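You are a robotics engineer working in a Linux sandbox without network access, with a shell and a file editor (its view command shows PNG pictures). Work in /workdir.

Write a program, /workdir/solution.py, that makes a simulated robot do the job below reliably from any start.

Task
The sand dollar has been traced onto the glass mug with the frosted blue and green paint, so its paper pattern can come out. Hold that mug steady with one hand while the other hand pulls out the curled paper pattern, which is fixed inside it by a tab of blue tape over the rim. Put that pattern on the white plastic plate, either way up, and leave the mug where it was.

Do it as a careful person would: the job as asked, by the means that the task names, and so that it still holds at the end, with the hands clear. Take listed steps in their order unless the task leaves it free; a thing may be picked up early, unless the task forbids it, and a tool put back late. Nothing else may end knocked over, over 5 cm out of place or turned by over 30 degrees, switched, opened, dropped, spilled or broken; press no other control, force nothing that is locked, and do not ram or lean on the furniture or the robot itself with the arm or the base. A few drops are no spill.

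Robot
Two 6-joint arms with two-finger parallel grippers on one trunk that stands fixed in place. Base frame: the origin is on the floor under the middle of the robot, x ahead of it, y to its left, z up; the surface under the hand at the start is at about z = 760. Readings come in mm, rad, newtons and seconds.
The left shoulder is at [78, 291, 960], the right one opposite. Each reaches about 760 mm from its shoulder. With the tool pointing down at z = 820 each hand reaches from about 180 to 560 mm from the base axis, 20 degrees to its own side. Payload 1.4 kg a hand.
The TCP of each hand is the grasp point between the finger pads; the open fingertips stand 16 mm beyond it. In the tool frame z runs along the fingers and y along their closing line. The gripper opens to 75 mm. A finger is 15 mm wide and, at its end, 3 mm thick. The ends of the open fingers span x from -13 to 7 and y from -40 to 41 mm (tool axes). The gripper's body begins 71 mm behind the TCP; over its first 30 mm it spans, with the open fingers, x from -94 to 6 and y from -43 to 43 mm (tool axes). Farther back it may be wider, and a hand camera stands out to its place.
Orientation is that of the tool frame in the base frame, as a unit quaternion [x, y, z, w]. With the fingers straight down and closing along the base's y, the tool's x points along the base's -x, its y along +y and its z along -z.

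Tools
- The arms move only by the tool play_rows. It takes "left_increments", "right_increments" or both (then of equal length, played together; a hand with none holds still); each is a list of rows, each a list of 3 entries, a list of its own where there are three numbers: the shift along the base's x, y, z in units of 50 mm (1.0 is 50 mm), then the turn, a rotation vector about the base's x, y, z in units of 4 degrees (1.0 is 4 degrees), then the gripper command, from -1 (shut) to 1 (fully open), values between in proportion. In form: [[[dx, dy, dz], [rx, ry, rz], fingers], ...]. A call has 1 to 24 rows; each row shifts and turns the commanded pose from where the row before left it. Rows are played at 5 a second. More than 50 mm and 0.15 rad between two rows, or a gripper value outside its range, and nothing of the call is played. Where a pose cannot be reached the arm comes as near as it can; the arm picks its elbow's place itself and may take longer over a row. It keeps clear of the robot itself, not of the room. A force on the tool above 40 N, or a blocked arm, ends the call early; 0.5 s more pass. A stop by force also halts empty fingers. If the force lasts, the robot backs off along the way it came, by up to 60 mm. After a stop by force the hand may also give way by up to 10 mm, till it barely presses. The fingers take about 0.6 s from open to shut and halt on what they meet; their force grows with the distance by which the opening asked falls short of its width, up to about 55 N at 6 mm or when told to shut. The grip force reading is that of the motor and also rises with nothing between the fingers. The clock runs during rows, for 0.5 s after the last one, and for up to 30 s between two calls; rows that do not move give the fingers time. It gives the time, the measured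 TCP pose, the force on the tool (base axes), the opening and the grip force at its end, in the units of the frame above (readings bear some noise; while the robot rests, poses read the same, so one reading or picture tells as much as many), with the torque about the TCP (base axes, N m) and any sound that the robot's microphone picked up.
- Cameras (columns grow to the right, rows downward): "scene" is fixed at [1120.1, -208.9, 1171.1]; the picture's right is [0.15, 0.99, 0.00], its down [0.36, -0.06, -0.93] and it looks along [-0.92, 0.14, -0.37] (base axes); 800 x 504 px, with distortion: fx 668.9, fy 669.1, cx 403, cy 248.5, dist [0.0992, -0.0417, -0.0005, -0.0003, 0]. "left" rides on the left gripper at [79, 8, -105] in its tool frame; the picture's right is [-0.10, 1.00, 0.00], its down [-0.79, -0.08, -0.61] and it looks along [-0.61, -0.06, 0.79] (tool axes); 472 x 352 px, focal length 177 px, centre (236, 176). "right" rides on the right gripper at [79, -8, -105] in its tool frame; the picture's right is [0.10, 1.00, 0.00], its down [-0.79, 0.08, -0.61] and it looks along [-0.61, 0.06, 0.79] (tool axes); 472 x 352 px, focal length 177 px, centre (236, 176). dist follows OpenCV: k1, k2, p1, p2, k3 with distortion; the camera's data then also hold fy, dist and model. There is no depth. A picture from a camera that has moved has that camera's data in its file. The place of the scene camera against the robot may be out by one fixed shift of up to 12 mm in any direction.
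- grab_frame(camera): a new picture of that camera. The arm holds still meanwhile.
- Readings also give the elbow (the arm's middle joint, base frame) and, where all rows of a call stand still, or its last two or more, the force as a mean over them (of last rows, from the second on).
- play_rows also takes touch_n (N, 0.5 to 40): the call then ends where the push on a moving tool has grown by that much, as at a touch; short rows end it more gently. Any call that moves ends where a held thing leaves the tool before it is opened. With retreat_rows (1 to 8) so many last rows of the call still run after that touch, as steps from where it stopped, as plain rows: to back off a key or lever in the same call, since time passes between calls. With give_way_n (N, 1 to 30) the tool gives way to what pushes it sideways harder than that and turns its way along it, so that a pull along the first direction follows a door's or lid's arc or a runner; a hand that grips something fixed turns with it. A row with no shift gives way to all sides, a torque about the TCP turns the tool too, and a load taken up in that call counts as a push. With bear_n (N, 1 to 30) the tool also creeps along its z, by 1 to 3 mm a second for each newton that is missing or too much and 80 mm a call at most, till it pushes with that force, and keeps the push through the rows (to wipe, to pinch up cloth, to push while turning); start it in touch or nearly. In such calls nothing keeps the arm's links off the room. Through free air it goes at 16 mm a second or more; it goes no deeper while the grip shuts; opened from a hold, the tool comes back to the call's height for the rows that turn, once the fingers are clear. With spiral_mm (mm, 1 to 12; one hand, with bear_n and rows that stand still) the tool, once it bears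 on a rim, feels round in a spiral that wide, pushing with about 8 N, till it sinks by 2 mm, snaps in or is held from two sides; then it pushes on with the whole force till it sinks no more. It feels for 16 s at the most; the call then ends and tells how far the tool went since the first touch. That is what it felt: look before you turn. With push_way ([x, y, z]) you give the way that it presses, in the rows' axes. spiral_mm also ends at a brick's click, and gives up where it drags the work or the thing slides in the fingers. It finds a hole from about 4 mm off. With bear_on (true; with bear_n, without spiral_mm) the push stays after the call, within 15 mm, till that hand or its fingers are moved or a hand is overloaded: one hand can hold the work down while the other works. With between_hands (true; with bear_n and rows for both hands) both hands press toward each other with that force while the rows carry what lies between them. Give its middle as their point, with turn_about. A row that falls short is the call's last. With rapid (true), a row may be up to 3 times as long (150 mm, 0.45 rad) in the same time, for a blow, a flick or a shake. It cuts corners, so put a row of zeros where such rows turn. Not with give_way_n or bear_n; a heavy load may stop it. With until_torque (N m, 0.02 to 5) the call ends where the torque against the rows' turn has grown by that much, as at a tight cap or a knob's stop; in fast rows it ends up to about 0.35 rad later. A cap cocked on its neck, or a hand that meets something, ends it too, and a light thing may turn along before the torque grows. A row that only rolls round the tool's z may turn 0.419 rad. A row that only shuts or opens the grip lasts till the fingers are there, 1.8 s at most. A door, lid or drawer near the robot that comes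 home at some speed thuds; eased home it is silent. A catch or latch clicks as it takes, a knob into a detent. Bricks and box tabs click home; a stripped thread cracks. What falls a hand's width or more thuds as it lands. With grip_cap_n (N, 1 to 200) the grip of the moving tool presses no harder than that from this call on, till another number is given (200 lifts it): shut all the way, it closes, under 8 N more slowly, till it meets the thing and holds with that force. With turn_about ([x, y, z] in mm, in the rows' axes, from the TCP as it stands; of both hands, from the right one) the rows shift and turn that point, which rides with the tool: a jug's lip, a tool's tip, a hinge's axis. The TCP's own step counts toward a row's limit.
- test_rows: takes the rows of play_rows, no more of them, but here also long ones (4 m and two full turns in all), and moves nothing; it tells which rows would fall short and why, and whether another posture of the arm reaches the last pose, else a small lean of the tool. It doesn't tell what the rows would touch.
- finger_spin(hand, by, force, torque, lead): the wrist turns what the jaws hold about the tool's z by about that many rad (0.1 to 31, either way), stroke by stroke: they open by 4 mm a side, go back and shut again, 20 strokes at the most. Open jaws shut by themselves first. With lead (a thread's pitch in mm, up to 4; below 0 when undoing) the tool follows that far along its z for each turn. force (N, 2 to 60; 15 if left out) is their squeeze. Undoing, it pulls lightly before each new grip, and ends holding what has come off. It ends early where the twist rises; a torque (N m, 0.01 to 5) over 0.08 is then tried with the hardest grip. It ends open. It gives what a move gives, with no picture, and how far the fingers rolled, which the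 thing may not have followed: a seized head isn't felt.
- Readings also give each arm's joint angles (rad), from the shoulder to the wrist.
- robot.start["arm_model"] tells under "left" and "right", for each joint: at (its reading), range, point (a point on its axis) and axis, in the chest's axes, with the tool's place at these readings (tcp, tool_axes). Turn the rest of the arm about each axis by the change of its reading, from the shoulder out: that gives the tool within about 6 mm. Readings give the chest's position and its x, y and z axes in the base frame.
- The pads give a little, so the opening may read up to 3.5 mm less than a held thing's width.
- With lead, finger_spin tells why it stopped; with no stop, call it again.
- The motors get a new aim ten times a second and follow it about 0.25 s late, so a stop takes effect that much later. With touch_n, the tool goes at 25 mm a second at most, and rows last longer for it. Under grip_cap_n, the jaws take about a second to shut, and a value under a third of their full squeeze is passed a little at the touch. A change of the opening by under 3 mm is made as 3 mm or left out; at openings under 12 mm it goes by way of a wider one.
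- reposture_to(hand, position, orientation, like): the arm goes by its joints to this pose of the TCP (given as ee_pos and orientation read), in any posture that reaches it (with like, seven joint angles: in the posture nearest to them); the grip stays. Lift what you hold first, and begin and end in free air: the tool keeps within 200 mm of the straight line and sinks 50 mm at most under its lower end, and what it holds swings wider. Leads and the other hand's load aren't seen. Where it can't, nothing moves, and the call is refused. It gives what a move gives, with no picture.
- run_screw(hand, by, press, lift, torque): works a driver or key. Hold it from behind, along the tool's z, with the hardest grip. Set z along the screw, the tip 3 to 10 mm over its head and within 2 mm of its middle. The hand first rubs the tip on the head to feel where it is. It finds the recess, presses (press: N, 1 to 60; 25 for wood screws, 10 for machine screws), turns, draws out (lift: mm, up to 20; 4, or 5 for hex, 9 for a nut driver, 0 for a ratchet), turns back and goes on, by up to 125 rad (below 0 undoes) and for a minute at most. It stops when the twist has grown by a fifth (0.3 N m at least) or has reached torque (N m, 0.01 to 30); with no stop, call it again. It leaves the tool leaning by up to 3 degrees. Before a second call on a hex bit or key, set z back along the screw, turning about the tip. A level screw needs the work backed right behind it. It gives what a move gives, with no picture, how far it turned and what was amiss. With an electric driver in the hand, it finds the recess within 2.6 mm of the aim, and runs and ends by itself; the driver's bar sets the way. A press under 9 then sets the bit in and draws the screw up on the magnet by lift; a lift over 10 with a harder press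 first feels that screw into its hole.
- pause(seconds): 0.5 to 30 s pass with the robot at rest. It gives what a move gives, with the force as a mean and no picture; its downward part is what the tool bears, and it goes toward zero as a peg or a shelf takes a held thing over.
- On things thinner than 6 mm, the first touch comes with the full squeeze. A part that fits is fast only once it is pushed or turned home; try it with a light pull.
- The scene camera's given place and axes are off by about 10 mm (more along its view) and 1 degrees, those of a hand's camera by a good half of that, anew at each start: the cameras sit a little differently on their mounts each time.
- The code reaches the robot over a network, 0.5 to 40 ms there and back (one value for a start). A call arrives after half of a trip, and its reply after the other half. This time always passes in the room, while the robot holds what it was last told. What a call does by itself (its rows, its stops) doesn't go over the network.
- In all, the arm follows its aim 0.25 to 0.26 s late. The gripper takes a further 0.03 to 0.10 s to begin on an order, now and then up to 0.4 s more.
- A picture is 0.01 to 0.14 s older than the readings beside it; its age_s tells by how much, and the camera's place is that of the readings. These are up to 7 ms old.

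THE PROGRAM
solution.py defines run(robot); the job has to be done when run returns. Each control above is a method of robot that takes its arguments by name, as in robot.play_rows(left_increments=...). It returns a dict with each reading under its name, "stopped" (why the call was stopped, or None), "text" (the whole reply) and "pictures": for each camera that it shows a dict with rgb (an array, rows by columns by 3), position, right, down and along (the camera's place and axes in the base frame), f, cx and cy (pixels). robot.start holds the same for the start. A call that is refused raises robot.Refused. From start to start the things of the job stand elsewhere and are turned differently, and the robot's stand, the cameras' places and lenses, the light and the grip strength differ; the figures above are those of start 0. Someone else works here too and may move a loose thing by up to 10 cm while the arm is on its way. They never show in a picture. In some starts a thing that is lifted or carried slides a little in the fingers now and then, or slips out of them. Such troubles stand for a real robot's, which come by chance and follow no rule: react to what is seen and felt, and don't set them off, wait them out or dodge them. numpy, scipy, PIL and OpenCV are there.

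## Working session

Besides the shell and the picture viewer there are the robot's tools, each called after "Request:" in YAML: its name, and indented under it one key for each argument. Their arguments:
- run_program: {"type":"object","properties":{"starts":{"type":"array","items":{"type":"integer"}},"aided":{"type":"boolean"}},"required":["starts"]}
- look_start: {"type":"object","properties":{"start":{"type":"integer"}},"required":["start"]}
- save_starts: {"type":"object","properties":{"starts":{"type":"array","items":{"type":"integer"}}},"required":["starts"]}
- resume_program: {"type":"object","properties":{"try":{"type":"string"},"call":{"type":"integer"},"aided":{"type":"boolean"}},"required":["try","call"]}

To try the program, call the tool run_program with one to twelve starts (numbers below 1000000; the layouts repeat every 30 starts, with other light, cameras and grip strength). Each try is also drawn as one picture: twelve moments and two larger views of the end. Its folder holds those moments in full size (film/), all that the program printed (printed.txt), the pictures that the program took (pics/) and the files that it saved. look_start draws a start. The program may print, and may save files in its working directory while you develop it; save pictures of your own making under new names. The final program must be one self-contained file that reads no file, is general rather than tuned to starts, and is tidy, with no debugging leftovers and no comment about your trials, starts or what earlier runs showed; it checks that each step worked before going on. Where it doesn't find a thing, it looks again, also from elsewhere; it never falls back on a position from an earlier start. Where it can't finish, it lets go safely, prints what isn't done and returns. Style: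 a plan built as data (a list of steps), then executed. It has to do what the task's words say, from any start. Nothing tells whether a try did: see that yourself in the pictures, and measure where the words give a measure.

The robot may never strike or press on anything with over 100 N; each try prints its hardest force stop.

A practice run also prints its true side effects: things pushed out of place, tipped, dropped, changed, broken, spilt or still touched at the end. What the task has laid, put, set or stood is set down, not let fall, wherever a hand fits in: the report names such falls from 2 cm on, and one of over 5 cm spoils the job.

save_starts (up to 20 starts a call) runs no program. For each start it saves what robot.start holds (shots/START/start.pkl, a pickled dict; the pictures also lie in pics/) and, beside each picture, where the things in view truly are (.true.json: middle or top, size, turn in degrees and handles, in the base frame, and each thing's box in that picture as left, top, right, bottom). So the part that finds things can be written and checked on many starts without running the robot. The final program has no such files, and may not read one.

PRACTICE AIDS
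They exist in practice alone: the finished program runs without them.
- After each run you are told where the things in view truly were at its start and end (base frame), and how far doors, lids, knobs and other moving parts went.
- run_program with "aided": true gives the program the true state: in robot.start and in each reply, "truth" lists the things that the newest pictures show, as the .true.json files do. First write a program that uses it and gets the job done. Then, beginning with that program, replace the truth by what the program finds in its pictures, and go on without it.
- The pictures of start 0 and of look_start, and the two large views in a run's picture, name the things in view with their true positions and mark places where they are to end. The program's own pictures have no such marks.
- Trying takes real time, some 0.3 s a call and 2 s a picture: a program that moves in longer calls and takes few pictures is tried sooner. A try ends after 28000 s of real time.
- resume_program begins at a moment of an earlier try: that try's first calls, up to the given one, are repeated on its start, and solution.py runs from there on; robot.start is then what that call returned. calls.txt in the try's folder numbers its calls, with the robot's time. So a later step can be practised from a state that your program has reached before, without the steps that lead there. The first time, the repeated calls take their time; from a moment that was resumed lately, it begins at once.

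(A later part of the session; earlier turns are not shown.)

```bash
cd /workdir; ls; wc -l src/*.py; cat mk.sh; cat src/a_head.py src/d_plan.py
```

```text
mk.sh
pics
runs
shots
solution.py
src
start0
tmp
z.png
   65 src/a_head.py
  300 src/b_vision.py
  153 src/c_arms.py
  247 src/d_plan.py
  171 src/e_robot.py
  422 src/f_job.py
   63 src/x_exp.py
   22 src/y_exp.py
   65 src/z_dev.py
 1508 total
#!/bin/sh
cd /workdir
if [ "$1" = final ]; then cat src/[a-w]_*.py > solution.py; else cat src/[a-w]_*.py src/z_dev.py > solution.py; fi
python -c "import solution"
"""Pull the taped paper pattern out of the painted glass mug and lay it on the plate.

One hand pinches the mug's wall, the other pinches the tab of tape across the rim and draws the pattern up.
All places come from the hand cameras. Lengths are in mm and angles in rad, in the base frame unless named otherwise.
"""
import itertools
import math
from collections import namedtuple

import cv2
import numpy as np
from scipy.ndimage import map_coordinates
from scipy.optimize import least_squares
from scipy.spatial.transform import Rotation, Slerp

UP = np.array([0.0, 0.0, 1.0])
SIDE = {'left': 1.0, 'right': -1.0}
OTHER = {'left': 'right', 'right': 'left'}

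# The things' own measures.
TABLE_Z = 760.0
RIM_R, RIM_Z = 54.5, 853.0
TAB_R = 56.3
HANDLE_FROM_TAB = math.radians(-96.5)
PLATE_R, PLATE_RIM_Z, PLATE_FLOOR_Z = 104.0, 777.0, 764.0
LYING_Z = 770.0


def dot(a, b):
    return (a * b).sum(-1)


def unit(v):
    return v / np.linalg.norm(v, axis=-1, keepdims=True)


def turn(rotvec):
    return Rotation.from_rotvec(rotvec).as_matrix()


def turn_between(start, end):
    return Rotation.from_matrix(end @ start.T).as_rotvec()


def bearing(angle):
    return np.array([math.cos(angle), math.sin(angle), 0.0])


def wrapped(angle):
    return (angle + math.pi) % (2 * math.pi) - math.pi


def apart(a, b):
    """The distance between two places as seen from above."""
    return float(np.linalg.norm((a - b)[:2]))


def tilt_to(normal):
    """The least turn that takes the vertical to a normal."""
    return turn(np.cross(UP, normal) / max(np.sinc(math.acos(min(normal[2], 1.0)) / math.pi), 1e-6))


def circle(centre, radius, normal=UP, count=72):
    t = np.arange(count) * 2 * math.pi / count
    return centre + radius * np.c_[np.cos(t), np.sin(t), 0 * t] @ tilt_to(normal).T


# ------------------------------------------------------------------ choosing the grips

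PINCH_R = TAB_R - 3  # the outer finger is to touch first, so that the tab isn't driven against the glass
TAB_DEPTH, HOLD_DEPTH = 11.0, 18.0
HOVER = 90.0
FINGER_EDGE = np.array([[6, 0, 16], [-5, 0, 15.5], [-12, 0, 8], [-21, 0, -3], [-34, 0, -18], [6, 0, -40]], float)

# A grip on the rim gives the tool's place and axes in the mug's frame, whose x points from the rim's middle to the tab.
Grip = namedtuple('Grip', 'p R way_in depth strain')
Roles = namedtuple('Roles', 'cost holder hold puller pinch pull')
Laying = namedtuple('Laying', 'cost p R')
Carry = namedtuple('Carry', 'cost hand grip target')


def rim_grip(angle, way, lean, radius, depth, easy_lean):
    """The grip whose jaws straddle the rim at an angle from the tab, leaning along the rim; angles in degrees."""
    outward = bearing(math.radians(angle))
    y = way * outward
    R = turn(-math.radians(lean) * y) @ np.c_[np.cross(y, -UP), y, -UP]
    edge = FINGER_EDGE @ R.T
    edge = np.concatenate([np.linspace(a, b, 20) for a, b in zip(edge, np.roll(edge, -1, 0))])
    height = 1 - depth - edge[:, 2].min()
    along = np.cross(UP, y)
    sunk = edge[edge[:, 2] + height <= 1] @ along
    strain = (max(lean - easy_lean, 0) / 22) ** 2 + (min(lean, 0) / 15) ** 2
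    pad_middle = (sunk.min() + sunk.max()) / 2 - min(3.3 * math.sin(math.radians(lean)), 2.5)
    p = radius * outward + height * UP - pad_middle * along
    return Grip(p, R, UP + along * np.clip((lean - 25) / 55, 0, 1), depth, strain)


def tipped(grip, angle):
    """A grip tipped sideways, one finger higher than the other, by an angle in degrees."""
    tilt = turn([0, math.radians(angle), 0])
    return Grip(tilt @ grip.p + abs(angle) / 6 * UP, tilt @ grip.R, tilt @ grip.way_in, grip.depth, grip.strain + abs(angle) / 5)


def pattern_outline():
    """Points along the paper's edges and at the tab, in the mug's frame."""
    corners = np.array([[42, -11], [59, -53], [-3, -70], [-21, -28]], float)
    edges = np.concatenate([np.linspace(a, b, 3, endpoint=False) for a, b in zip(corners, np.roll(corners, -1, 0))])
    paper = [51 * bearing(math.radians(angle)) + height * UP for angle, height in edges]
    return np.array(paper + [[TAB_R, -13, 3], [TAB_R, 13, 3]])


def slanting_tool(heading, pitch, way, roll):
    """Tool axes with one finger above the other; angles in degrees."""
    z = math.cos(math.radians(pitch)) * bearing(math.radians(heading)) - math.sin(math.radians(pitch)) * UP
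    x = way * unit(np.cross(UP, z))
    return np.c_[x, np.cross(z, x), z] @ turn(math.radians(roll) * UP)


PINCHES = [rim_grip(0, way, lean, PINCH_R, TAB_DEPTH, 12) for way in (-1, 1) for lean in range(-12, 55, 6)]
HOLDS = [rim_grip(angle, way, lean, RIM_R, HOLD_DEPTH, 22)
         for angle in range(95, 231, 15) for way in (-1, 1) for lean in range(-10, 63, 8)]
PICKS = [tipped(rim_grip(0, way, lean, 0, LYING_Z - TABLE_Z, 10), angle)
         for way in (-1, 1) for lean in range(-20, 41, 10) for angle in (-12, 0, 12)]
PATTERN = pattern_outline()
# The tab's ways out, in the mug's frame: straight up, or swerving aside once the tape is off.
PULLS = np.array([[[0, 0, 18], [-2, 0, 31], [-4, 0, 45], [-6, 0, 72], [-6, 0, 100]],
                  [[0, 0, 18], [-3, -2, 31], [-12, -10, 47], [-20, -29, 73], [-16, -52, 100]]], float)
SLANTS = np.array([slanting_tool(*angles) for angles in itertools.product(
    range(-120, 121, 15), (28, 33, 39, 46, 54), (-1, 1), (-15, 0, 15))])


def mug_frame(mug):
    return tilt_to(mug.normal) @ turn(mug.tab * UP)


def grip_pose(mug, grip, rise=0.0):
    return mug.centre + mug_frame(mug) @ (grip.p + rise * grip.way_in), mug_frame(mug) @ grip.R


def grip_options(hand, mug, grips, pull=np.zeros((0, 3))):
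    """For each grip: its strain, endless if it's out of reach on the way in or in a pull, and the arm's balls there."""
    frame = mug_frame(mug)
    p = np.array([grip.p + np.r_[np.outer([0, HOVER / 2, HOVER], grip.way_in), pull] for grip in grips])
    q = joints_for(hand, mug.centre + p @ frame.T, frame @ np.array([grip.R for grip in grips])[:, None])
    balls = arm_at(hand, q)[2]
    room = joint_room(q).min(1)
    usable = (room > 0) & (trunk_gap(balls).min(1) > 15) & (table_gap(balls).min(1) > 25)
    strain = np.maximum(0.1 - room, 0) * 8 + (np.maximum(42 - spare_reach(q[:, 0]), 0) / 14) ** 2
    return np.where(usable, strain + [grip.strain for grip in grips], np.inf), balls


def way_back(R):
    """The shift that takes the fingers off what they have laid down: backward as well where one is under it."""
    return -40 * heading_of(R) * (np.abs(R[..., 2, 1:2]) > 0.3) + 17 * UP


def heading_of(R):
    return unit(R[..., 2] * [1, 1, 0] + [1e-6, 0, 0])


def choose_laying(hand, held, tools, plate, mug):
    """The pose, from the middle of the plate's floor and with one of the given axes, that lays the pattern flattest; or None."""
    floor = np.r_[plate[:2], PLATE_FLOOR_Z]
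    off_centre = np.repeat([0.0, -18.0, 14.0], len(tools))
    R = np.concatenate([tools] * 3)
    points = held @ np.swapaxes(R, 1, 2)
    p = np.c_[-points[..., :2].mean(1), 3 - points[..., 2].min(1)] + off_centre[:, None] * heading_of(R)
    way = np.stack([p, p + way_back(R) / 2, p + way_back(R), p + way_back(R) + 65 * UP, p + 85 * UP], 1)
    q = joints_for(hand, floor + way, R[:, None])
    room = joint_room(q).min(1)
    if not (room > 0).any():
        return None
    off_centre, R, points, p, q, room = (values[room > 0] for values in (off_centre, R, points, p, q, room))
    balls = arm_at(hand, q)[2]
    other = arm_at(OTHER[hand], PARKED[OTHER[hand]])[2]
    clear = np.min([mug_gap(balls, mug), trunk_gap(balls), arm_gap(balls, other) - 10], (0, 2))
    lift = np.maximum(7 - plate_gap(balls, floor).min(1), 0)
    p[:, 2] += lift
    cost = (points[..., 2].mean(1) + p[:, 2] + lift / 2) / 4 + np.maximum(0.15 - room, 0) * 12 + np.maximum(45 - clear, 0) / 12
    cost += np.abs(off_centre) / 25 - 0.3 * R[:, 0, 2] + np.where((clear > 18) & (lift < 12), 0, np.inf)
    k = cost.argmin()
    return Laying(cost[k], p[k], R[k]) if np.isfinite(cost[k]) else None


def laying_pose(ring, laying, rise=0.0):
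    """The tool's pose for a laying, or so much above it, given the plate's rim as that hand sees it."""
    slant = tilt_to(ring.normal)
    return ring.centre + slant @ (laying.p + (rise + PLATE_FLOOR_Z - PLATE_RIM_Z) * UP), slant @ laying.R


def laying_lookouts(hand, held, laying, plate, mug):
    """Joint angles, with the tool turned as for a laying, from which that hand's camera has the plate before it."""
    along = laying.R @ nominal_mount(hand)[1][:, 2]
    for rise, back in ((85, 55), (80, 0), (140, 90)):
        q = joints_for(hand, np.r_[plate[:2], PLATE_FLOOR_Z] + laying.p + rise * UP - back * along, laying.R)
        balls, radii = loaded_arm(hand, q, held)
        if not back or (joint_room(q) > 0.03 and min(trunk_gap(balls), mug_gap(balls, mug, radii) - 15) > 25):
            yield q


def crowding(gap, least, ample):
    return np.where(gap < least, np.inf, (np.maximum(ample - gap, 0) / 15) ** 2)


def choose_grips(puller, pull, mug, failed):
    """The easiest pair of grips for a pull that keeps both hands and the pattern apart, on the way in and out too.

    Grips like those that have failed, given as (hand, grip), are taken less gladly."""

    def options(hand, grips, *way):
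        strain, balls = grip_options(hand, mug, grips, *way)
        for tried in (grip for who, grip in failed if who == hand):
            strain += [2.0 * (apart(grip.p, tried.p) < 20 and np.abs(grip.R - tried.R).max() < 0.2) for grip in grips]
        return strain, balls

    pinch_strain, pinch_balls = options(puller, PINCHES, pull[2::2])
    hold_strain, hold_balls = options(OTHER[puller], HOLDS)
    drawn = (PATTERN + np.r_[pull, pull[-1:] + 20 * UP][:, None]) @ mug_frame(mug).T + mug.centre
    usable, radii = np.isfinite(hold_strain), np.zeros(len(PATTERN))
    hold_strain[usable] += crowding(arm_gap(drawn, hold_balls[usable, :1], radii).min(1), 5, 30)
    hold_strain[usable] += crowding(arm_gap(drawn[-1], hold_balls[usable, 1:], radii).min(1), 15, 35)
    i, j = np.nonzero(np.isfinite(pinch_strain[:, None] + hold_strain))
    cost = pinch_strain[i] + hold_strain[j] + crowding(arm_gap(pinch_balls[i], hold_balls[j, :1]).min(1), 14, 42)
    cost += crowding(arm_gap(pinch_balls[i, -1:], hold_balls[j, 1:]).min(1), 5, 20) + abs(pull[-1, 1]) / 60
    if not np.isfinite(cost).any():
        return None
    k = cost.argmin()
    return Roles(cost[k], OTHER[puller], HOLDS[j[k]], puller, PINCHES[i[k]], pull)


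def cheapest(choices):
    return min(filter(None, choices), key=lambda choice: choice.cost, default=None)


def choose_roles(mug, plate, failed=()):
    """Which hand holds, which pulls, and where each grips; None if the hands can't do it where the mug stands."""
    choices = []
    for puller in SIDE:
        roles = cheapest(choose_grips(puller, pull, mug, failed) for pull in PULLS)
        laying = roles and choose_laying(puller, (PATTERN - roles.pinch.p) @ roles.pinch.R, SLANTS, plate, mug)
        if laying:
            choices.append(roles._replace(cost=roles.cost + laying.cost / 2))
    return cheapest(choices)


def choose_carry(mug, target):
    """The hand and the grip that take the mug to a target most easily; the cost is endless if none can."""
    halfway = Mug((mug.centre + target.centre) / 2, UP, mug.tab + wrapped(target.tab - mug.tab) / 2)
    carries = []
    for hand in SIDE:
        strain = np.max([grip_options(hand, place, HOLDS)[0] for place in (mug, halfway, target)], 0)
        carries.append(Carry(strain.min(), hand, HOLDS[strain.argmin()], target))
    return cheapest(carries)


def choose_fetch(mug, plate):
    """The carry with the least shift and turn that brings the mug well within reach of both hands; or None."""
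    inward = unit(np.array([380.0, 40.0, mug.centre[2]]) - mug.centre)
    shifts = [np.zeros(3)] + [d * turn(a * UP) @ inward for d in (35, 70, 110, 160, 220, 290) for a in (-0.6, 0, 0.6)]
    moves = [(np.linalg.norm(shift) / 60 + abs(spin) / 30, shift, math.radians(spin))
             for shift in shifts for spin in (0, -20, 20, -40, 40, -65, 65, -90, 90, -120, 120)]
    best = None
    for effort, shift, spin in sorted(moves, key=lambda move: move[0])[1:]:
        if best and effort + 6 > best.cost:
            break
        from_plate = [apart(place, plate) for place in np.linspace(mug.centre, mug.centre + shift, 12)]
        if mug.centre[0] + shift[0] < min(345, mug.centre[0]) or min(from_plate) < min(200, from_plate[0]):
            continue
        carry = choose_carry(mug, Mug(mug.centre + shift, UP, mug.tab + spin))
        roles = np.isfinite(carry.cost) and choose_roles(carry.target, plate)
        if roles and (best is None or effort + carry.cost + roles.cost < best.cost):
            best = carry._replace(cost=effort + carry.cost + roles.cost)
    return best


def tab_spot(lying):
    """The place and bearing at which the jaws close on the sides of a lying pattern's tab, given as for a rim."""
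    outward = unit(lying.tab - lying.disc)
    return Mug(lying.tab + 4 * outward, UP, math.atan2(outward[0], -outward[1]))


def flat_load(lying, p, R):
    """A lying pattern's outline in the frame of a tool that takes it, and the tool's axes that keep it level."""
    outline = circle(lying.disc - (LYING_Z - TABLE_Z) * UP, 34, count=8)
    return (outline - p) @ R, turn(np.outer(np.radians(range(0, 360, 15)), UP)) @ R


def choose_pick(lying, plate, mug):
    """The hand and the grip that take a lying pattern to the plate, clear of mug and plate; or None."""
    picks = []
    for hand, grip in itertools.product(SIDE, PICKS):
        p, R = grip_pose(tab_spot(lying), grip)
        q = joints_for(hand, p + np.outer([0, 45, HOVER], grip.way_in), np.array([R] * 3))
        balls = arm_at(hand, q)[2]
        clear = min(mug_gap(balls, mug).min(), drum_gap(balls, plate, PLATE_R, PLATE_RIM_Z).min() + 12, trunk_gap(balls).min())
        if clear > 0 and joint_room(q).min() > 0.03 and choose_laying(hand, *flat_load(lying, p, R), plate, mug):
            picks.append((grip.strain + max(30 - clear, 0) / 8 + apart(p, base_of(hand)) / 200, hand, grip))
    return min(picks, key=lambda pick: pick[0])[1:] if picks else None


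def lookout(hand, target, distance):
    """Joint angles from which a hand's camera has a place in the free part of its picture; or None."""
    heading = unit((target - base_of(hand)) * [1, 1, 0])
    across = np.cross(UP, heading)
    place, axes = nominal_mount(hand)
    for lean in (0, 12, 24, 36, 48, -12, -24):
        R = turn(-math.radians(lean) * across) @ np.c_[-heading, across, -UP]
        p = target - R @ (place + distance * axes @ unit(np.array([0, -0.38, 1])))
        q = joints_for(hand, p, R)
        if joint_room(q) > 0.03 and trunk_gap(arm_at(hand, q)[2]) > 25 and p[2] > RIM_Z + 60:
            return q
    return None
```

```bash
cd /workdir; cat src/e_robot.py
```

```text
# ------------------------------------------------------------------ moving

# The gaps to keep on the way to the other arm, the mug, the table and the trunk, and how fast they widen from a closer start.
MARGINS, WIDENING = np.array([30, 45, 130, 25]), np.array([0, 80, 0, 0])
LAG = np.array([3.5, 9.5, 6, 6.5, 5, 4]) / 1000  # how far friction keeps each joint behind its command


class Trouble(Exception):
    """A step didn't work."""


class Arms:
    """The robot's two arms and their cameras."""

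    def __init__(self, robot):
        self.robot, self.readings = robot, robot.start
        self.openings = {hand: 75.0 for hand in SIDE}
        self.leads = {hand: np.zeros(6) for hand in SIDE}  # how far the joints' commands are ahead of their readings
        self.mounts = {hand: nominal_mount(hand) + (0.0,) for hand in SIDE}
        for hand in SIDE:
            self.view(hand)

    def pose(self, hand):
        return (np.array(self.readings[hand + '_ee_pos'], float),
                Rotation.from_quat(self.readings[hand + '_orientation']).as_matrix())

    def joints(self, hand):
        return joints_for(hand, *self.pose(hand))

    def balls(self, hand):
        return arm_at(hand, self.joints(hand))[2]

    def width(self, hand):
        return self.readings[hand + '_width']

    def view(self, hand):
        """What a hand's camera sees now; its mount is measured anew till the fingers' outline fits well."""
        picture = self.robot.grab_frame(camera=hand)['pictures'][hand]
        if self.mounts[hand][2] < 0.9 and self.width(hand) > 60:
            measured = calibrate_mount(View(picture, *nominal_mount(hand)), self.width(hand))
            if measured[2] > max(self.mounts[hand][2], 0.6):
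                self.mounts[hand] = measured
        (p, R), (place, axes, _) = self.pose(hand), self.mounts[hand]
        view = View(picture, p + R @ place, R @ axes)
        view.free = clear_of_hand(View(picture, place, axes), self.width(hand))
        return view

    def pivot(self, hand):
        """The point about which a hand mostly tilts away from its reading: under or over its wrist."""
        p, R = self.pose(hand)
        return p - (TOOL_LENGTH + WRIST_LINK) * R[:, 2] * [1, 1, 0]

    def levelled(self, hand, ring, height):
        """Where a level ring that a hand sees truly lies: its slant in the picture is an error in the hand's reading."""
        centre = self.pivot(hand) + (ring.centre - self.pivot(hand)) @ tilt_to(ring.normal)
        return np.r_[centre[:2], height] if abs(centre[2] - height) < 30 else None

    def play(self, hand, steps, **options):
        """Play shifts and turns of a tool; tells whether a touch that was asked for ended them."""
        rows = [[(shift / 50).tolist(), (np.degrees(rotvec) / 4).tolist(), self.openings[hand] / 37.5 - 1]
                for shift, rotvec in steps]
        for first in range(0, len(rows), 24):
            aim = self.pose(hand)[0] + sum(shift for shift, _ in steps[first:first + 24])
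            try:
                self.readings = self.robot.play_rows(**{hand + '_increments': rows[first:first + 24]}, **options)
            except self.robot.Refused as refusal:
                raise Trouble(f'the {hand} arm refused to move: {refusal}') from None
            stop = self.readings['stopped']
            if stop and 'touch_n' in options and 'held thing' not in stop:
                return True
            if stop and not ('blocked' in stop and np.linalg.norm(aim - self.pose(hand)[0]) < 35):
                raise Trouble(stop)
        return False

    def follow(self, hand, places, axes, pace, **options):
        """Move along closely spaced poses that begin at the present one, at up to a pace in mm a row."""
        turns = Rotation.from_matrix(axes)
        lengths = np.max([np.linalg.norm(np.diff(places, axis=0), axis=1), 280 * (turns[1:] * turns[:-1].inv()).magnitude(),
                          220 * np.abs(np.diff(joints_for(hand, places, axes)[:, :3], axis=0)).max(1)], 0)
        along = np.r_[0, np.cumsum(lengths + 1e-6)]
        count = math.ceil(along[-1] / pace)
        shares = np.ones(1) if count == 1 else np.r_[0.5, np.ones(count - 1), 0.5]
        stops = np.clip(np.r_[0, np.cumsum(shares)] / shares.sum(), 0, 1) * along[-1]
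        places = np.stack([np.interp(stops, along, column) for column in places.T], 1)
        return self.lead_through(hand, places, Slerp(along, turns)(stops).as_matrix(), **options)

    def lead_through(self, hand, places, axes, **options):
        """Play a row for each pose after the present one, with each joint's command ahead by what friction takes."""
        q, leads = joints_for(hand, places, axes), [self.leads[hand]]
        low, high = np.clip(leads[0], -2.5 * LAG, -LAG), np.clip(leads[0], LAG, 2.5 * LAG)
        for step in np.diff(q, axis=0):
            leads.append(np.clip(leads[-1] + 5 * step, low, high) if step.any() else leads[-1])
        (plain, plain_axes, _), (ahead, ahead_axes, _) = arm_at(hand, q), arm_at(hand, q + leads)
        axes = ahead_axes @ np.swapaxes(plain_axes, 1, 2) @ axes
        self.leads[hand] = np.zeros(6)
        touched = self.play(hand, list(zip(np.diff(places + ahead - plain, axis=0), map(turn_between, axes, axes[1:]))), **options)
        if not self.readings['stopped']:
            self.leads[hand] = np.clip(leads[-1] + 0.7 * (q[-1] - self.joints(hand)), -5 * LAG, 5 * LAG)
        return touched

    def move(self, hand, p, R, pace=15, **options):
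        """Move in a straight line."""
        here, axes = self.pose(hand)
        return self.follow(hand, np.array([here, p]), np.array([axes, R]), pace, **options)

    def shift(self, hand, by, pace=15, **options):
        p, R = self.pose(hand)
        return self.move(hand, p + by, R, pace, **options)

    def settle(self, hand, p, R, within=2.5, pace=15):
        """Move in a straight line, then make up for what the soft joints leave; tells how far off the hand ends."""
        for attempt in range(4):
            self.move(hand, p, R, pace)
            miss = np.linalg.norm(p - self.pose(hand)[0])
            if not within + attempt * 0.7 < miss < 20 - 3 * attempt:
                break
        return miss

    def reach(self, hand, p, R, within=2.5):
        if self.settle(hand, p, R, within) > 9:
            raise Trouble(f"the {hand} hand didn't get to its place")

    def lower(self, hand, p, R):
        """Go down to a pose in short steps, or ease off what holds the hand up before; gives the least height reached."""

        def held_up(aim):
            self.move(hand, aim, R, 9)
            return self.pose(hand)[0][2] > aim[2] + 4.5

        start = self.pose(hand)[0]
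        for aim in np.linspace(start, p, 2 + int(np.linalg.norm(p - start) / 8))[1:]:
            if held_up(aim) and held_up(aim):
                touching = self.pose(hand)[0]
                self.settle(hand, touching + 4 * UP, R)
                return touching[2]
        return self.pose(hand)[0][2]

    def travel(self, hand, goal, mug, loads, pace):
        """Go to joint angles, clear of other arm, mug, table and trunk, and with the hands' loads clear as well."""
        other, other_radii = loaded_arm(OTHER[hand], self.joints(OTHER[hand]), loads[OTHER[hand]])

        def gaps(q):
            balls, radii = loaded_arm(hand, q, loads[hand])
            height = table_gap(balls, radii)
            return np.stack([arm_gap(balls, other, radii, other_radii), mug_gap(balls, mug, radii) if mug else height, height,
                             trunk_gap(balls)], -1)

        routes = (find_route(hand, self.joints(hand), goal, gaps, *needs) for needs in ((MARGINS, WIDENING), (0.55 * MARGINS, 0)))
        corners = next((route for route in routes if route is not None), None)
        if corners is None or gaps(goal)[0] < 5:
            raise Trouble(f'the {hand} arm has no clear way')
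        self.by_joints(hand, corners, pace)

    def by_joints(self, hand, corners, pace):
        q = np.concatenate([np.linspace(a, b, 30) for a, b in zip(corners, corners[1:])])
        self.follow(hand, *arm_at(hand, q)[:2], pace)

    def raised(self, hand, by):
        """The joint angles that lift a hand from the shoulder, which even a stretched arm can do."""
        return self.joints(hand) - np.array([0, by / (apart(self.pose(hand)[0], base_of(hand)) - 20), 0, 0, 0, 0])

    def open(self, hand, opening, rows=3, **options):
        self.openings[hand] = opening
        self.lead_through(hand, *(np.array([part] * (rows + 1)) for part in self.pose(hand)), **options)

    def shut(self, hand, force):
        """Close the fingers with a force at the most; gives the width of what they hold."""
        self.open(hand, 0.0, 7, grip_cap_n=force)
        return self.width(hand)
```

```bash
cd /workdir; cat src/f_job.py
```

```text
# ------------------------------------------------------------------ the job

AREA = (np.array([230.0, -560.0]), np.array([700.0, 520.0]))
LOOK_AT = [(440, 130), (440, -220), (470, 340), (520, -30), (450, -420), (330, 20), (580, 180), (330, 260), (570, -250)]
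ON_RIM, IN_HAND, LOOSE, ON_PLATE = 'on the rim', 'in the hand', 'loose', 'on the plate'
WALL_WIDTH, TAB_WIDTH, TAB_BREADTH = (2, 8.5), (7, 14), (16, 36)
RIM_OPENING, PICK_OPENING = 32.0, 48.0
LIGHT_GRIP, FIRM_GRIP, LIFTING_GRIP = 7.5, 25, 45
SWING = 8.0  # how far a mug that is lifted by one side swings in under the hand


def in_area(place):
    return place is not None and (AREA[0] < place[:2]).all() and (place[:2] < AREA[1]).all()


class Job:
    """What is known of the things, and the steps that work on them."""

    def __init__(self, robot):
        self.arms = Arms(robot)
        self.plate = self.mug = self.roles = None
        self.home, self.fetched = None, False  # where the mug stood when first gripped, and whether it's been carried off
        self.aloft = None  # the hand that has lifted the mug, and its height at the grip
        self.pattern = ON_RIM
        self.carrier, self.held = None, np.zeros((0, 3))  # the hand with the pattern, and its outline in the tool frame
        self.tools = SLANTS  # the tool's axes with which it can be laid down
        self.last_at = None  # where the pattern last was, once it's loose
        self.clear_height = 0.0  # how high that hand has to be before it moves off
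        self.at_rim = {}  # the grips that hands are at, or on their way into
        self.failed = []  # the grips that went wrong, as (hand, grip)
        self.layings = 0  # how often a hand has set out to lay the pattern down

    # -------------------------------------------------------------- getting about

    def go(self, hand, goal):
        loads = {who: self.held if who == self.carrier else self.held[:0] for who in SIDE}
        self.arms.travel(hand, goal, self.mug, loads, 25 if hand == self.carrier else 35)

    def park(self, hand):
        if np.abs(self.arms.joints(hand) - PARKED[hand]).max() > 0.15:
            self.go(hand, PARKED[hand])

    def looks_at(self, target, distances):
        """Views of a place as (hand, view), from the nearer hand first."""
        for hand in sorted(SIDE, key=lambda hand: apart(target, base_of(hand)) + 300 * (hand == self.carrier)):
            goal = next((goal for goal in (lookout(hand, target, distance) for distance in distances) if goal is not None), None)
            if goal is not None:
                if arm_gap(arm_at(hand, goal)[2], self.arms.balls(OTHER[hand])) < 60:
                    self.park(OTHER[hand])
                self.go(hand, goal)
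                yield hand, self.arms.view(hand)

    def looks_round(self, first=None):
        """Views of the table: of a likely place, or else from where the hands are, and then of one part after another."""
        if first is None:
            yield from ((hand, self.arms.view(hand)) for hand in SIDE)
        for x, y in ([] if first is None else [first[:2]]) + LOOK_AT:
            yield from itertools.islice(self.looks_at(np.array([x, y, 810.0]), (330, 400)), 1)

    # -------------------------------------------------------------- finding the things

    def plate_seen(self, hand, view):
        places = (self.arms.levelled(hand, ring, PLATE_RIM_Z) for ring in plates_in(view, *AREA) if ring.support > 0.55)
        return next(filter(in_area, places), None)

    def mug_seen(self, hand, view, support):
        """The mug with the pattern, or the one near where it last stood, and whether the tab is on its rim; or None."""
        for ring in rims_in(view, *AREA):
            centre = self.arms.levelled(hand, ring, RIM_Z)
            tab = tab_on(view, ring) if self.pattern in (ON_RIM, LOOSE) else None
            if ring.support < support or not in_area(centre) or apart(centre, self.plate) < 110:
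                continue
            if tab is not None or (self.mug and apart(centre, self.mug.centre) < 130):
                return Mug(centre, UP, self.mug.tab if tab is None else tab), tab is not None
        return None

    def find_plate(self):
        for look in self.looks_round(self.plate):
            glimpse = self.plate_seen(*look)
            for close in () if glimpse is None else self.looks_at(glimpse, (290, 340, 400)):
                plate = self.plate_seen(*close)
                if plate is not None:
                    self.plate = plate
                    return
        raise Trouble("the plate isn't to be seen")

    def find_mug(self):
        for look in self.looks_round(self.mug and self.mug.centre):
            glimpse = self.mug_seen(*look, 0.33)
            for close in self.looks_at(glimpse[0].centre, (225, 290)) if glimpse else ():
                sight = self.mug_seen(*close, 0.5)
                if sight:
                    self.mug, taped = sight
                    if self.pattern in (ON_RIM, LOOSE):
                        self.pattern = ON_RIM if taped else LOOSE
                    return
        raise Trouble("the mug isn't to be seen")

    # -------------------------------------------------------------- working at the mug

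    def rim_seen(self, hand, expected, trust):
        """The mug as a hand near it sees it; a camera too low over the rim leaves what's expected as it is."""
        view = self.arms.view(hand)
        height = (view.place - expected.centre) @ expected.normal
        if height < 30:
            return expected
        ring = rim_near(view, self.arms.pivot(hand), expected, trust)
        if ring.support < 0.3:
            raise Trouble(f"the {hand} hand doesn't see the mug where it stood")
        tab = tab_on(view, ring) if height > 85 and self.pattern == ON_RIM else None
        if tab is not None and abs(wrapped(tab - expected.tab)) > 0.35:
            raise Trouble('the mug has been turned')
        return Mug(ring.centre, ring.normal, expected.tab if tab is None else tab)

    def pinch_rim(self, hand, grip, force, widths):
        """Bring the open fingers down over the rim, looking again on the way, and shut them; gives the mug as seen."""
        arms = self.arms
        arms.openings[hand] = RIM_OPENING
        self.go(hand, joints_for(hand, *grip_pose(self.mug, grip, HOVER)))
        self.at_rim[hand], seen = grip, self.mug
        for trust, rise, within in ((0, 62, 6), (0.25, grip.depth + 19, 4), (0.25, -2, 2.5)):
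            seen = self.rim_seen(hand, seen, trust)
            arms.reach(hand, *grip_pose(seen, grip, rise), within)
        arms.move(hand, *grip_pose(seen, grip, 1.5))  # coming from below, the hand doesn't sink as its fingers meet the rim
        if not widths[0] < arms.shut(hand, force) < widths[1]:
            raise Trouble(f'the {hand} fingers missed their grip on the rim')
        return seen

    def release_mug(self):
        """Open the hands that are at the rim, and take them out the way they came."""
        for hand, grip in reversed(list(self.at_rim.items())):
            self.arms.open(hand, RIM_OPENING)
            p, R = self.arms.pose(hand)
            rise = min(RIM_Z + grip.p[2] + HOVER - p[2], HOVER - 10)
            if rise > 10:
                self.arms.shift(hand, rise * R @ (grip.way_in @ grip.R))
            del self.at_rim[hand]

    def set_mug_down(self):
        """Lower the lifted mug till the table takes it."""
        (hand, height), self.aloft = self.aloft, None
        for _ in range(3):
            above = self.arms.pose(hand)[0][2] - height
            touched = self.arms.shift(hand, -(above + 7) * UP, 4, touch_n=7)
            if self.arms.pose(hand)[0][2] < height + (9 if touched else -2):
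                break

    def carry_mug(self, carry):
        """Lift the mug a little by its wall, set it down at the target, and see where it has come to stand."""
        arms, hand = self.arms, carry.hand
        self.park(OTHER[hand])
        self.pinch_rim(hand, carry.grip, LIFTING_GRIP, WALL_WIDTH)
        p, R = arms.pose(hand)
        self.home, self.fetched, self.aloft = self.home or self.mug, True, (hand, p[2])
        goal = grip_pose(carry.target, carry.grip)[0]
        shift = goal - grip_pose(self.mug, carry.grip)[0] + SWING * unit((carry.target.centre - goal) * [1, 1, 0])
        arms.shift(hand, 16 * UP, 6)
        spin, self.mug = turn((carry.target.tab - self.mug.tab) * UP), carry.target
        arms.settle(hand, p + shift + 12 * UP, spin @ R, 3, 10)
        self.set_mug_down()
        self.release_mug()
        self.find_mug()

    def fetch_mug(self):
        self.roles = choose_roles(self.mug, self.plate, self.failed)
        awkward = not self.roles or self.roles.cost > 17 or len(self.failed) > 1 and self.roles.cost > 7.5
        fetch = awkward and choose_fetch(self.mug, self.plate)
        if fetch:
            self.carry_mug(fetch)
            self.roles = choose_roles(self.mug, self.plate) or choose_roles(fetch.target, self.plate)
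        if not self.roles:
            raise Trouble("the hands can't reach the mug")

    def return_mug(self):
        """Carry the mug back if it doesn't stand where it did."""
        for allowed in (12 if self.fetched else 30, 12, 20):
            carry = choose_carry(self.mug, self.home)
            if apart(self.mug.centre, self.home.centre) < allowed and abs(wrapped(self.mug.tab - self.home.tab)) < 0.3:
                break
            if not np.isfinite(carry.cost):
                raise Trouble("the hands can't reach the mug")
            self.carry_mug(carry)
        if apart(self.mug.centre, self.home.centre) > 30:
            raise Trouble("the mug doesn't come to stand in its place")

    def hold_mug(self):
        self.park(self.roles.puller)
        self.pinch_rim(self.roles.holder, self.roles.hold, FIRM_GRIP, WALL_WIDTH)
        self.home = self.home or self.mug

    def pull_pattern(self):
        """Draw the pattern up by its tab, with a light grip that doesn't cant the tab on the wall."""
        arms, hand, holder = self.arms, self.roles.puller, self.roles.holder
        seen = self.pinch_rim(hand, self.roles.pinch, LIGHT_GRIP, TAB_WIDTH)
        (p, R), steady, wall, frame = arms.pose(hand), arms.pose(holder), arms.width(holder), mug_frame(seen)
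        if not WALL_WIDTH[0] < wall < WALL_WIDTH[1]:
            raise Trouble('the mug is no longer held')
        del self.at_rim[hand]
        self.pattern, self.carrier, self.clear_height = IN_HAND, hand, p[2] + self.roles.pull[-1, 2] + 12
        self.held, self.tools = (PATTERN @ frame.T + seen.centre - p) @ R, SLANTS
        leaning = R
        for aim in p + self.roles.pull @ frame.T:
            arms.move(hand, aim, leaning, 8)
            if arms.pose(holder)[0][2] > steady[0][2] + 3.5 or arms.width(holder) > wall + 1:
                self.pattern, self.carrier, self.at_rim[hand] = ON_RIM, None, self.roles.pinch
                arms.move(holder, *steady, 5)
                arms.move(hand, p + 2 * UP, R, 5)
                raise Trouble('the mug came up with the tab')
            if 'other arm' in arms.readings['text']:
                leaning = turn(0.17 * frame[:, 1]) @ leaning
                arms.move(hand, aim, leaning, 8)
        if arms.shut(hand, FIRM_GRIP) < 4:
            raise Trouble('the tab slipped out of the fingers')
        self.lift_pattern()

    def lift_pattern(self):
        """Raise the pattern till its lower edge is well over the rim, as far as the other arm leaves room."""
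        arms, hand = self.arms, self.carrier
        for _ in range(3):
            lack = self.clear_height - arms.pose(hand)[0][2]
            goal = arms.raised(hand, lack + 8)
            if lack < 5 or arm_gap(arm_at(hand, goal)[2], arms.balls(OTHER[hand])) < 12:
                break
            arms.by_joints(hand, [arms.joints(hand), goal], 10)

    # -------------------------------------------------------------- working at the plate

    def plate_ahead(self, laying):
        """The plate's rim as the hand with the pattern sees it from near its laying pose; None if it isn't seen there."""
        hand, best = self.carrier, None
        for goal in laying_lookouts(hand, self.held, laying, self.plate, self.mug):
            self.go(hand, goal)
            for ring in plates_in(self.arms.view(hand), self.plate[:2] - 110, self.plate[:2] + 110)[:1]:
                place = self.arms.levelled(hand, ring, PLATE_RIM_Z)
                if place is not None and apart(place, self.plate) < 35 and ring.support > (best.support if best else 0.42):
                    best = ring
            if best and best.support > 0.55:
                break
        return best

    def lay_pattern(self):
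        """Lay the pattern on the plate by sight; by touch if that has failed twice although the plate is there."""
        arms, hand = self.arms, self.carrier
        self.park(OTHER[hand])
        self.lift_pattern()
        laying = choose_laying(hand, self.held, self.tools, self.plate, self.mug)
        if not laying:
            raise Trouble("the plate is out of the hand's reach")
        self.layings += 1
        ring = self.plate_ahead(laying)
        if ring:
            arms.reach(hand, *laying_pose(ring, laying, 35), 4)
            closer = fit_plate(arms.view(hand), ring.centre, ring.normal, 0.02)
            if closer.support > 0.15 and np.linalg.norm(closer.centre - ring.centre) < 15:
                self.set_pattern_down(*laying_pose(closer if closer.support > 0.45 else ring, laying))
                return
        if self.layings <= 2:
            raise Trouble("the plate isn't to be seen where it stood")
        self.lay_by_touch(self.plate, laying)

    def lay_by_touch(self, spot, laying):
        level = Ring(np.r_[spot[:2], PLATE_RIM_Z], UP, 0)
        self.go(self.carrier, joints_for(self.carrier, *laying_pose(level, laying, 60)))
        self.set_pattern_down(*laying_pose(level, laying, -25))

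    def set_pattern_down(self, p, R):
        """Lower the pattern to a pose or till it touches, open the fingers a little and draw them off it."""
        arms, hand = self.arms, self.carrier
        arms.lower(hand, p, R)
        self.pattern, self.carrier, self.last_at = LOOSE, None, p
        for _ in range(2):
            arms.open(hand, arms.width(hand) + 8)
        p, R = arms.pose(hand)
        for share in (0.3, 1):
            arms.move(hand, p + share * way_back(R) + 6 * UP, R, 8)
        arms.shift(hand, 65 * UP)

    def put_pattern_aside(self):
        """Lay a pattern that can't be brought onto the plate as near to it as the hand gets."""
        for spot in np.linspace(self.plate, [330, 150 * SIDE[self.carrier], PLATE_RIM_Z], 5):
            laying = choose_laying(self.carrier, self.held, self.tools, spot, self.mug)
            if laying:
                self.lay_by_touch(spot, laying)
                return
        raise Trouble('there is no place for it')

    def pattern_seen(self, view, near, within):
        """The loose pattern within a distance of a place, unless it's in the mug; or None."""
        return next((lying for lying in patterns_in(view, near[:2] - within, near[:2] + within)
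                     if apart(lying.disc, near) < within and apart(lying.disc, self.mug.centre) > 55), None)

    def check_pattern(self):
        for _, view in self.looks_at(self.plate, (260, 320, 400)):
            for ring in plates_in(view, self.plate[:2] - 110, self.plate[:2] + 110):
                lying = self.pattern_seen(view, ring.centre, 100)
                if lying and apart((lying.disc + lying.tab) / 2, ring.centre) < 70:
                    self.pattern = ON_PLATE
                    return
        raise Trouble("the pattern isn't to be seen on the plate")

    def find_pattern(self):
        """Look for the loose pattern round where it last was."""
        near = self.mug.centre if self.last_at is None else self.last_at
        for _, view in itertools.chain(self.looks_at(np.r_[near[:2], LYING_Z], (320, 400)), self.looks_round(self.plate)):
            glimpse = self.pattern_seen(view, near, 260)
            for _, close in self.looks_at(glimpse.disc, (240, 300, 380)) if glimpse else ():
                lying = self.pattern_seen(close, glimpse.disc, 60)
                if lying:
                    return lying
        raise Trouble("the pattern isn't to be seen")

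    def pick_pattern_up(self):
        """Take a pattern that has fallen beside the plate by the sides of its tab."""
        arms, lying = self.arms, self.find_pattern()
        self.last_at = lying.disc
        if apart((lying.disc + lying.tab) / 2, self.plate) < 65:
            return
        pick = choose_pick(lying, self.plate, self.mug)
        if not pick:
            raise Trouble("the fingers can't get at the pattern")
        hand, grip = pick
        self.park(OTHER[hand])
        arms.openings[hand] = 75.0
        self.go(hand, joints_for(hand, *grip_pose(tab_spot(lying), grip, HOVER)))
        lying = self.pattern_seen(arms.view(hand), lying.disc, 45) or lying
        arms.openings[hand] = PICK_OPENING
        p, R = grip_pose(tab_spot(lying), grip)
        above = p + 6 * unit(lying.tab - lying.disc) + 32 * UP
        arms.reach(hand, above, R, 4)
        error = arms.lower(hand, above - 54 * UP, R) - p[2]
        arms.shift(hand, 6 * UP, 6)
        tab = tape_near(arms.view(hand), lying.tab + error * UP)
        if tab is None:
            raise Trouble("the pattern's tab isn't between the fingers")
        lying = Lying(lying.disc + tab - lying.tab, tab)
        for rise in (9, 2):
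            arms.settle(hand, grip_pose(tab_spot(lying), grip)[0] + rise * UP, R, 3, 6)
        if not TAB_BREADTH[0] < arms.shut(hand, 12) < TAB_BREADTH[1]:
            arms.open(hand, PICK_OPENING)
            raise Trouble("the fingers missed the pattern's tab")
        self.pattern, self.carrier, self.clear_height = IN_HAND, hand, RIM_Z + 50
        self.held, self.tools = flat_load(lying, *arms.pose(hand))
        arms.shift(hand, 60 * grip.way_in, 10)

    # -------------------------------------------------------------- backing off

    def take_stock(self):
        """After a trouble: note the grip that failed, and whether the pattern is still held."""
        self.failed += list(self.at_rim.items())[-1:]
        if self.carrier and self.arms.width(self.carrier) < 4:
            self.pattern, self.carrier, self.last_at = LOOSE, None, self.arms.pose(self.carrier)[0]

    def raise_hands(self):
        for hand in SIDE:
            p, R = self.arms.pose(hand)
            if p[2] < RIM_Z + 20:
                self.arms.settle(hand, np.r_[p[:2], RIM_Z + 35], R, 10)
        if self.carrier:
            self.lift_pattern()

    def clear_hands(self):
        for hand in SIDE:
            self.park(hand)


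# ------------------------------------------------------------------ the plan

Step = namedtuple('Step', 'name action needed', defaults=[lambda job: True])
Stage = namedtuple('Stage', 'aim attempts steps')

# What a trouble may have left to be done before anything else.
BACK_OFF = [
    Step('set the mug down', Job.set_mug_down, lambda job: job.aloft),
    Step('let go of the mug', Job.release_mug, lambda job: job.at_rim),
    Step('raise the hands', Job.raise_hands),
]

PLAN = [
    Stage('the pattern is to lie on the plate', 6, [
        Step('find the plate', Job.find_plate),
        Step('find the mug', Job.find_mug),
        Step('have the mug within reach of both hands', Job.fetch_mug, lambda job: job.pattern == ON_RIM),
        Step('hold the mug', Job.hold_mug, lambda job: job.pattern == ON_RIM),
        Step('pull the pattern out', Job.pull_pattern, lambda job: job.pattern == ON_RIM),
        Step('let go of the mug', Job.release_mug, lambda job: job.at_rim),
        Step('pick the fallen pattern up', Job.pick_pattern_up, lambda job: job.pattern == LOOSE),
        Step('lay the pattern on the plate', Job.lay_pattern, lambda job: job.pattern == IN_HAND),
        Step('see that the pattern lies on the plate', Job.check_pattern),
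    ]),
    Stage('the hands are to be empty', 2, [
        Step('put the pattern aside', Job.put_pattern_aside, lambda job: job.pattern == IN_HAND),
    ]),
    Stage('the mug is to stand where it was', 3, [
        Step('see where the mug stands', Job.find_mug, lambda job: job.home),
        Step('carry the mug back', Job.return_mug, lambda job: job.home),
    ]),
    Stage('the hands are to be clear', 3, [
        Step('park the arms', Job.clear_hands),
    ]),
]


def work_through(job, stage):
    """Take a stage's steps in order; after a trouble, back off and begin again. Tells whether they all worked."""
    for _ in range(stage.attempts):
        try:
            for step in BACK_OFF + stage.steps:
                if step.needed(job):
                    step.action(job)
            return True
        except (Trouble, ValueError, IndexError) as trouble:
            print(f"Couldn't {step.name}: {trouble}.")
            job.take_stock()
    return False


def run(robot):
    job = Job(robot)
    undone = [stage.aim for stage in PLAN if not work_through(job, stage)]
    print(f"Not done: {'; '.join(undone)}." if undone else 'Done.')
```

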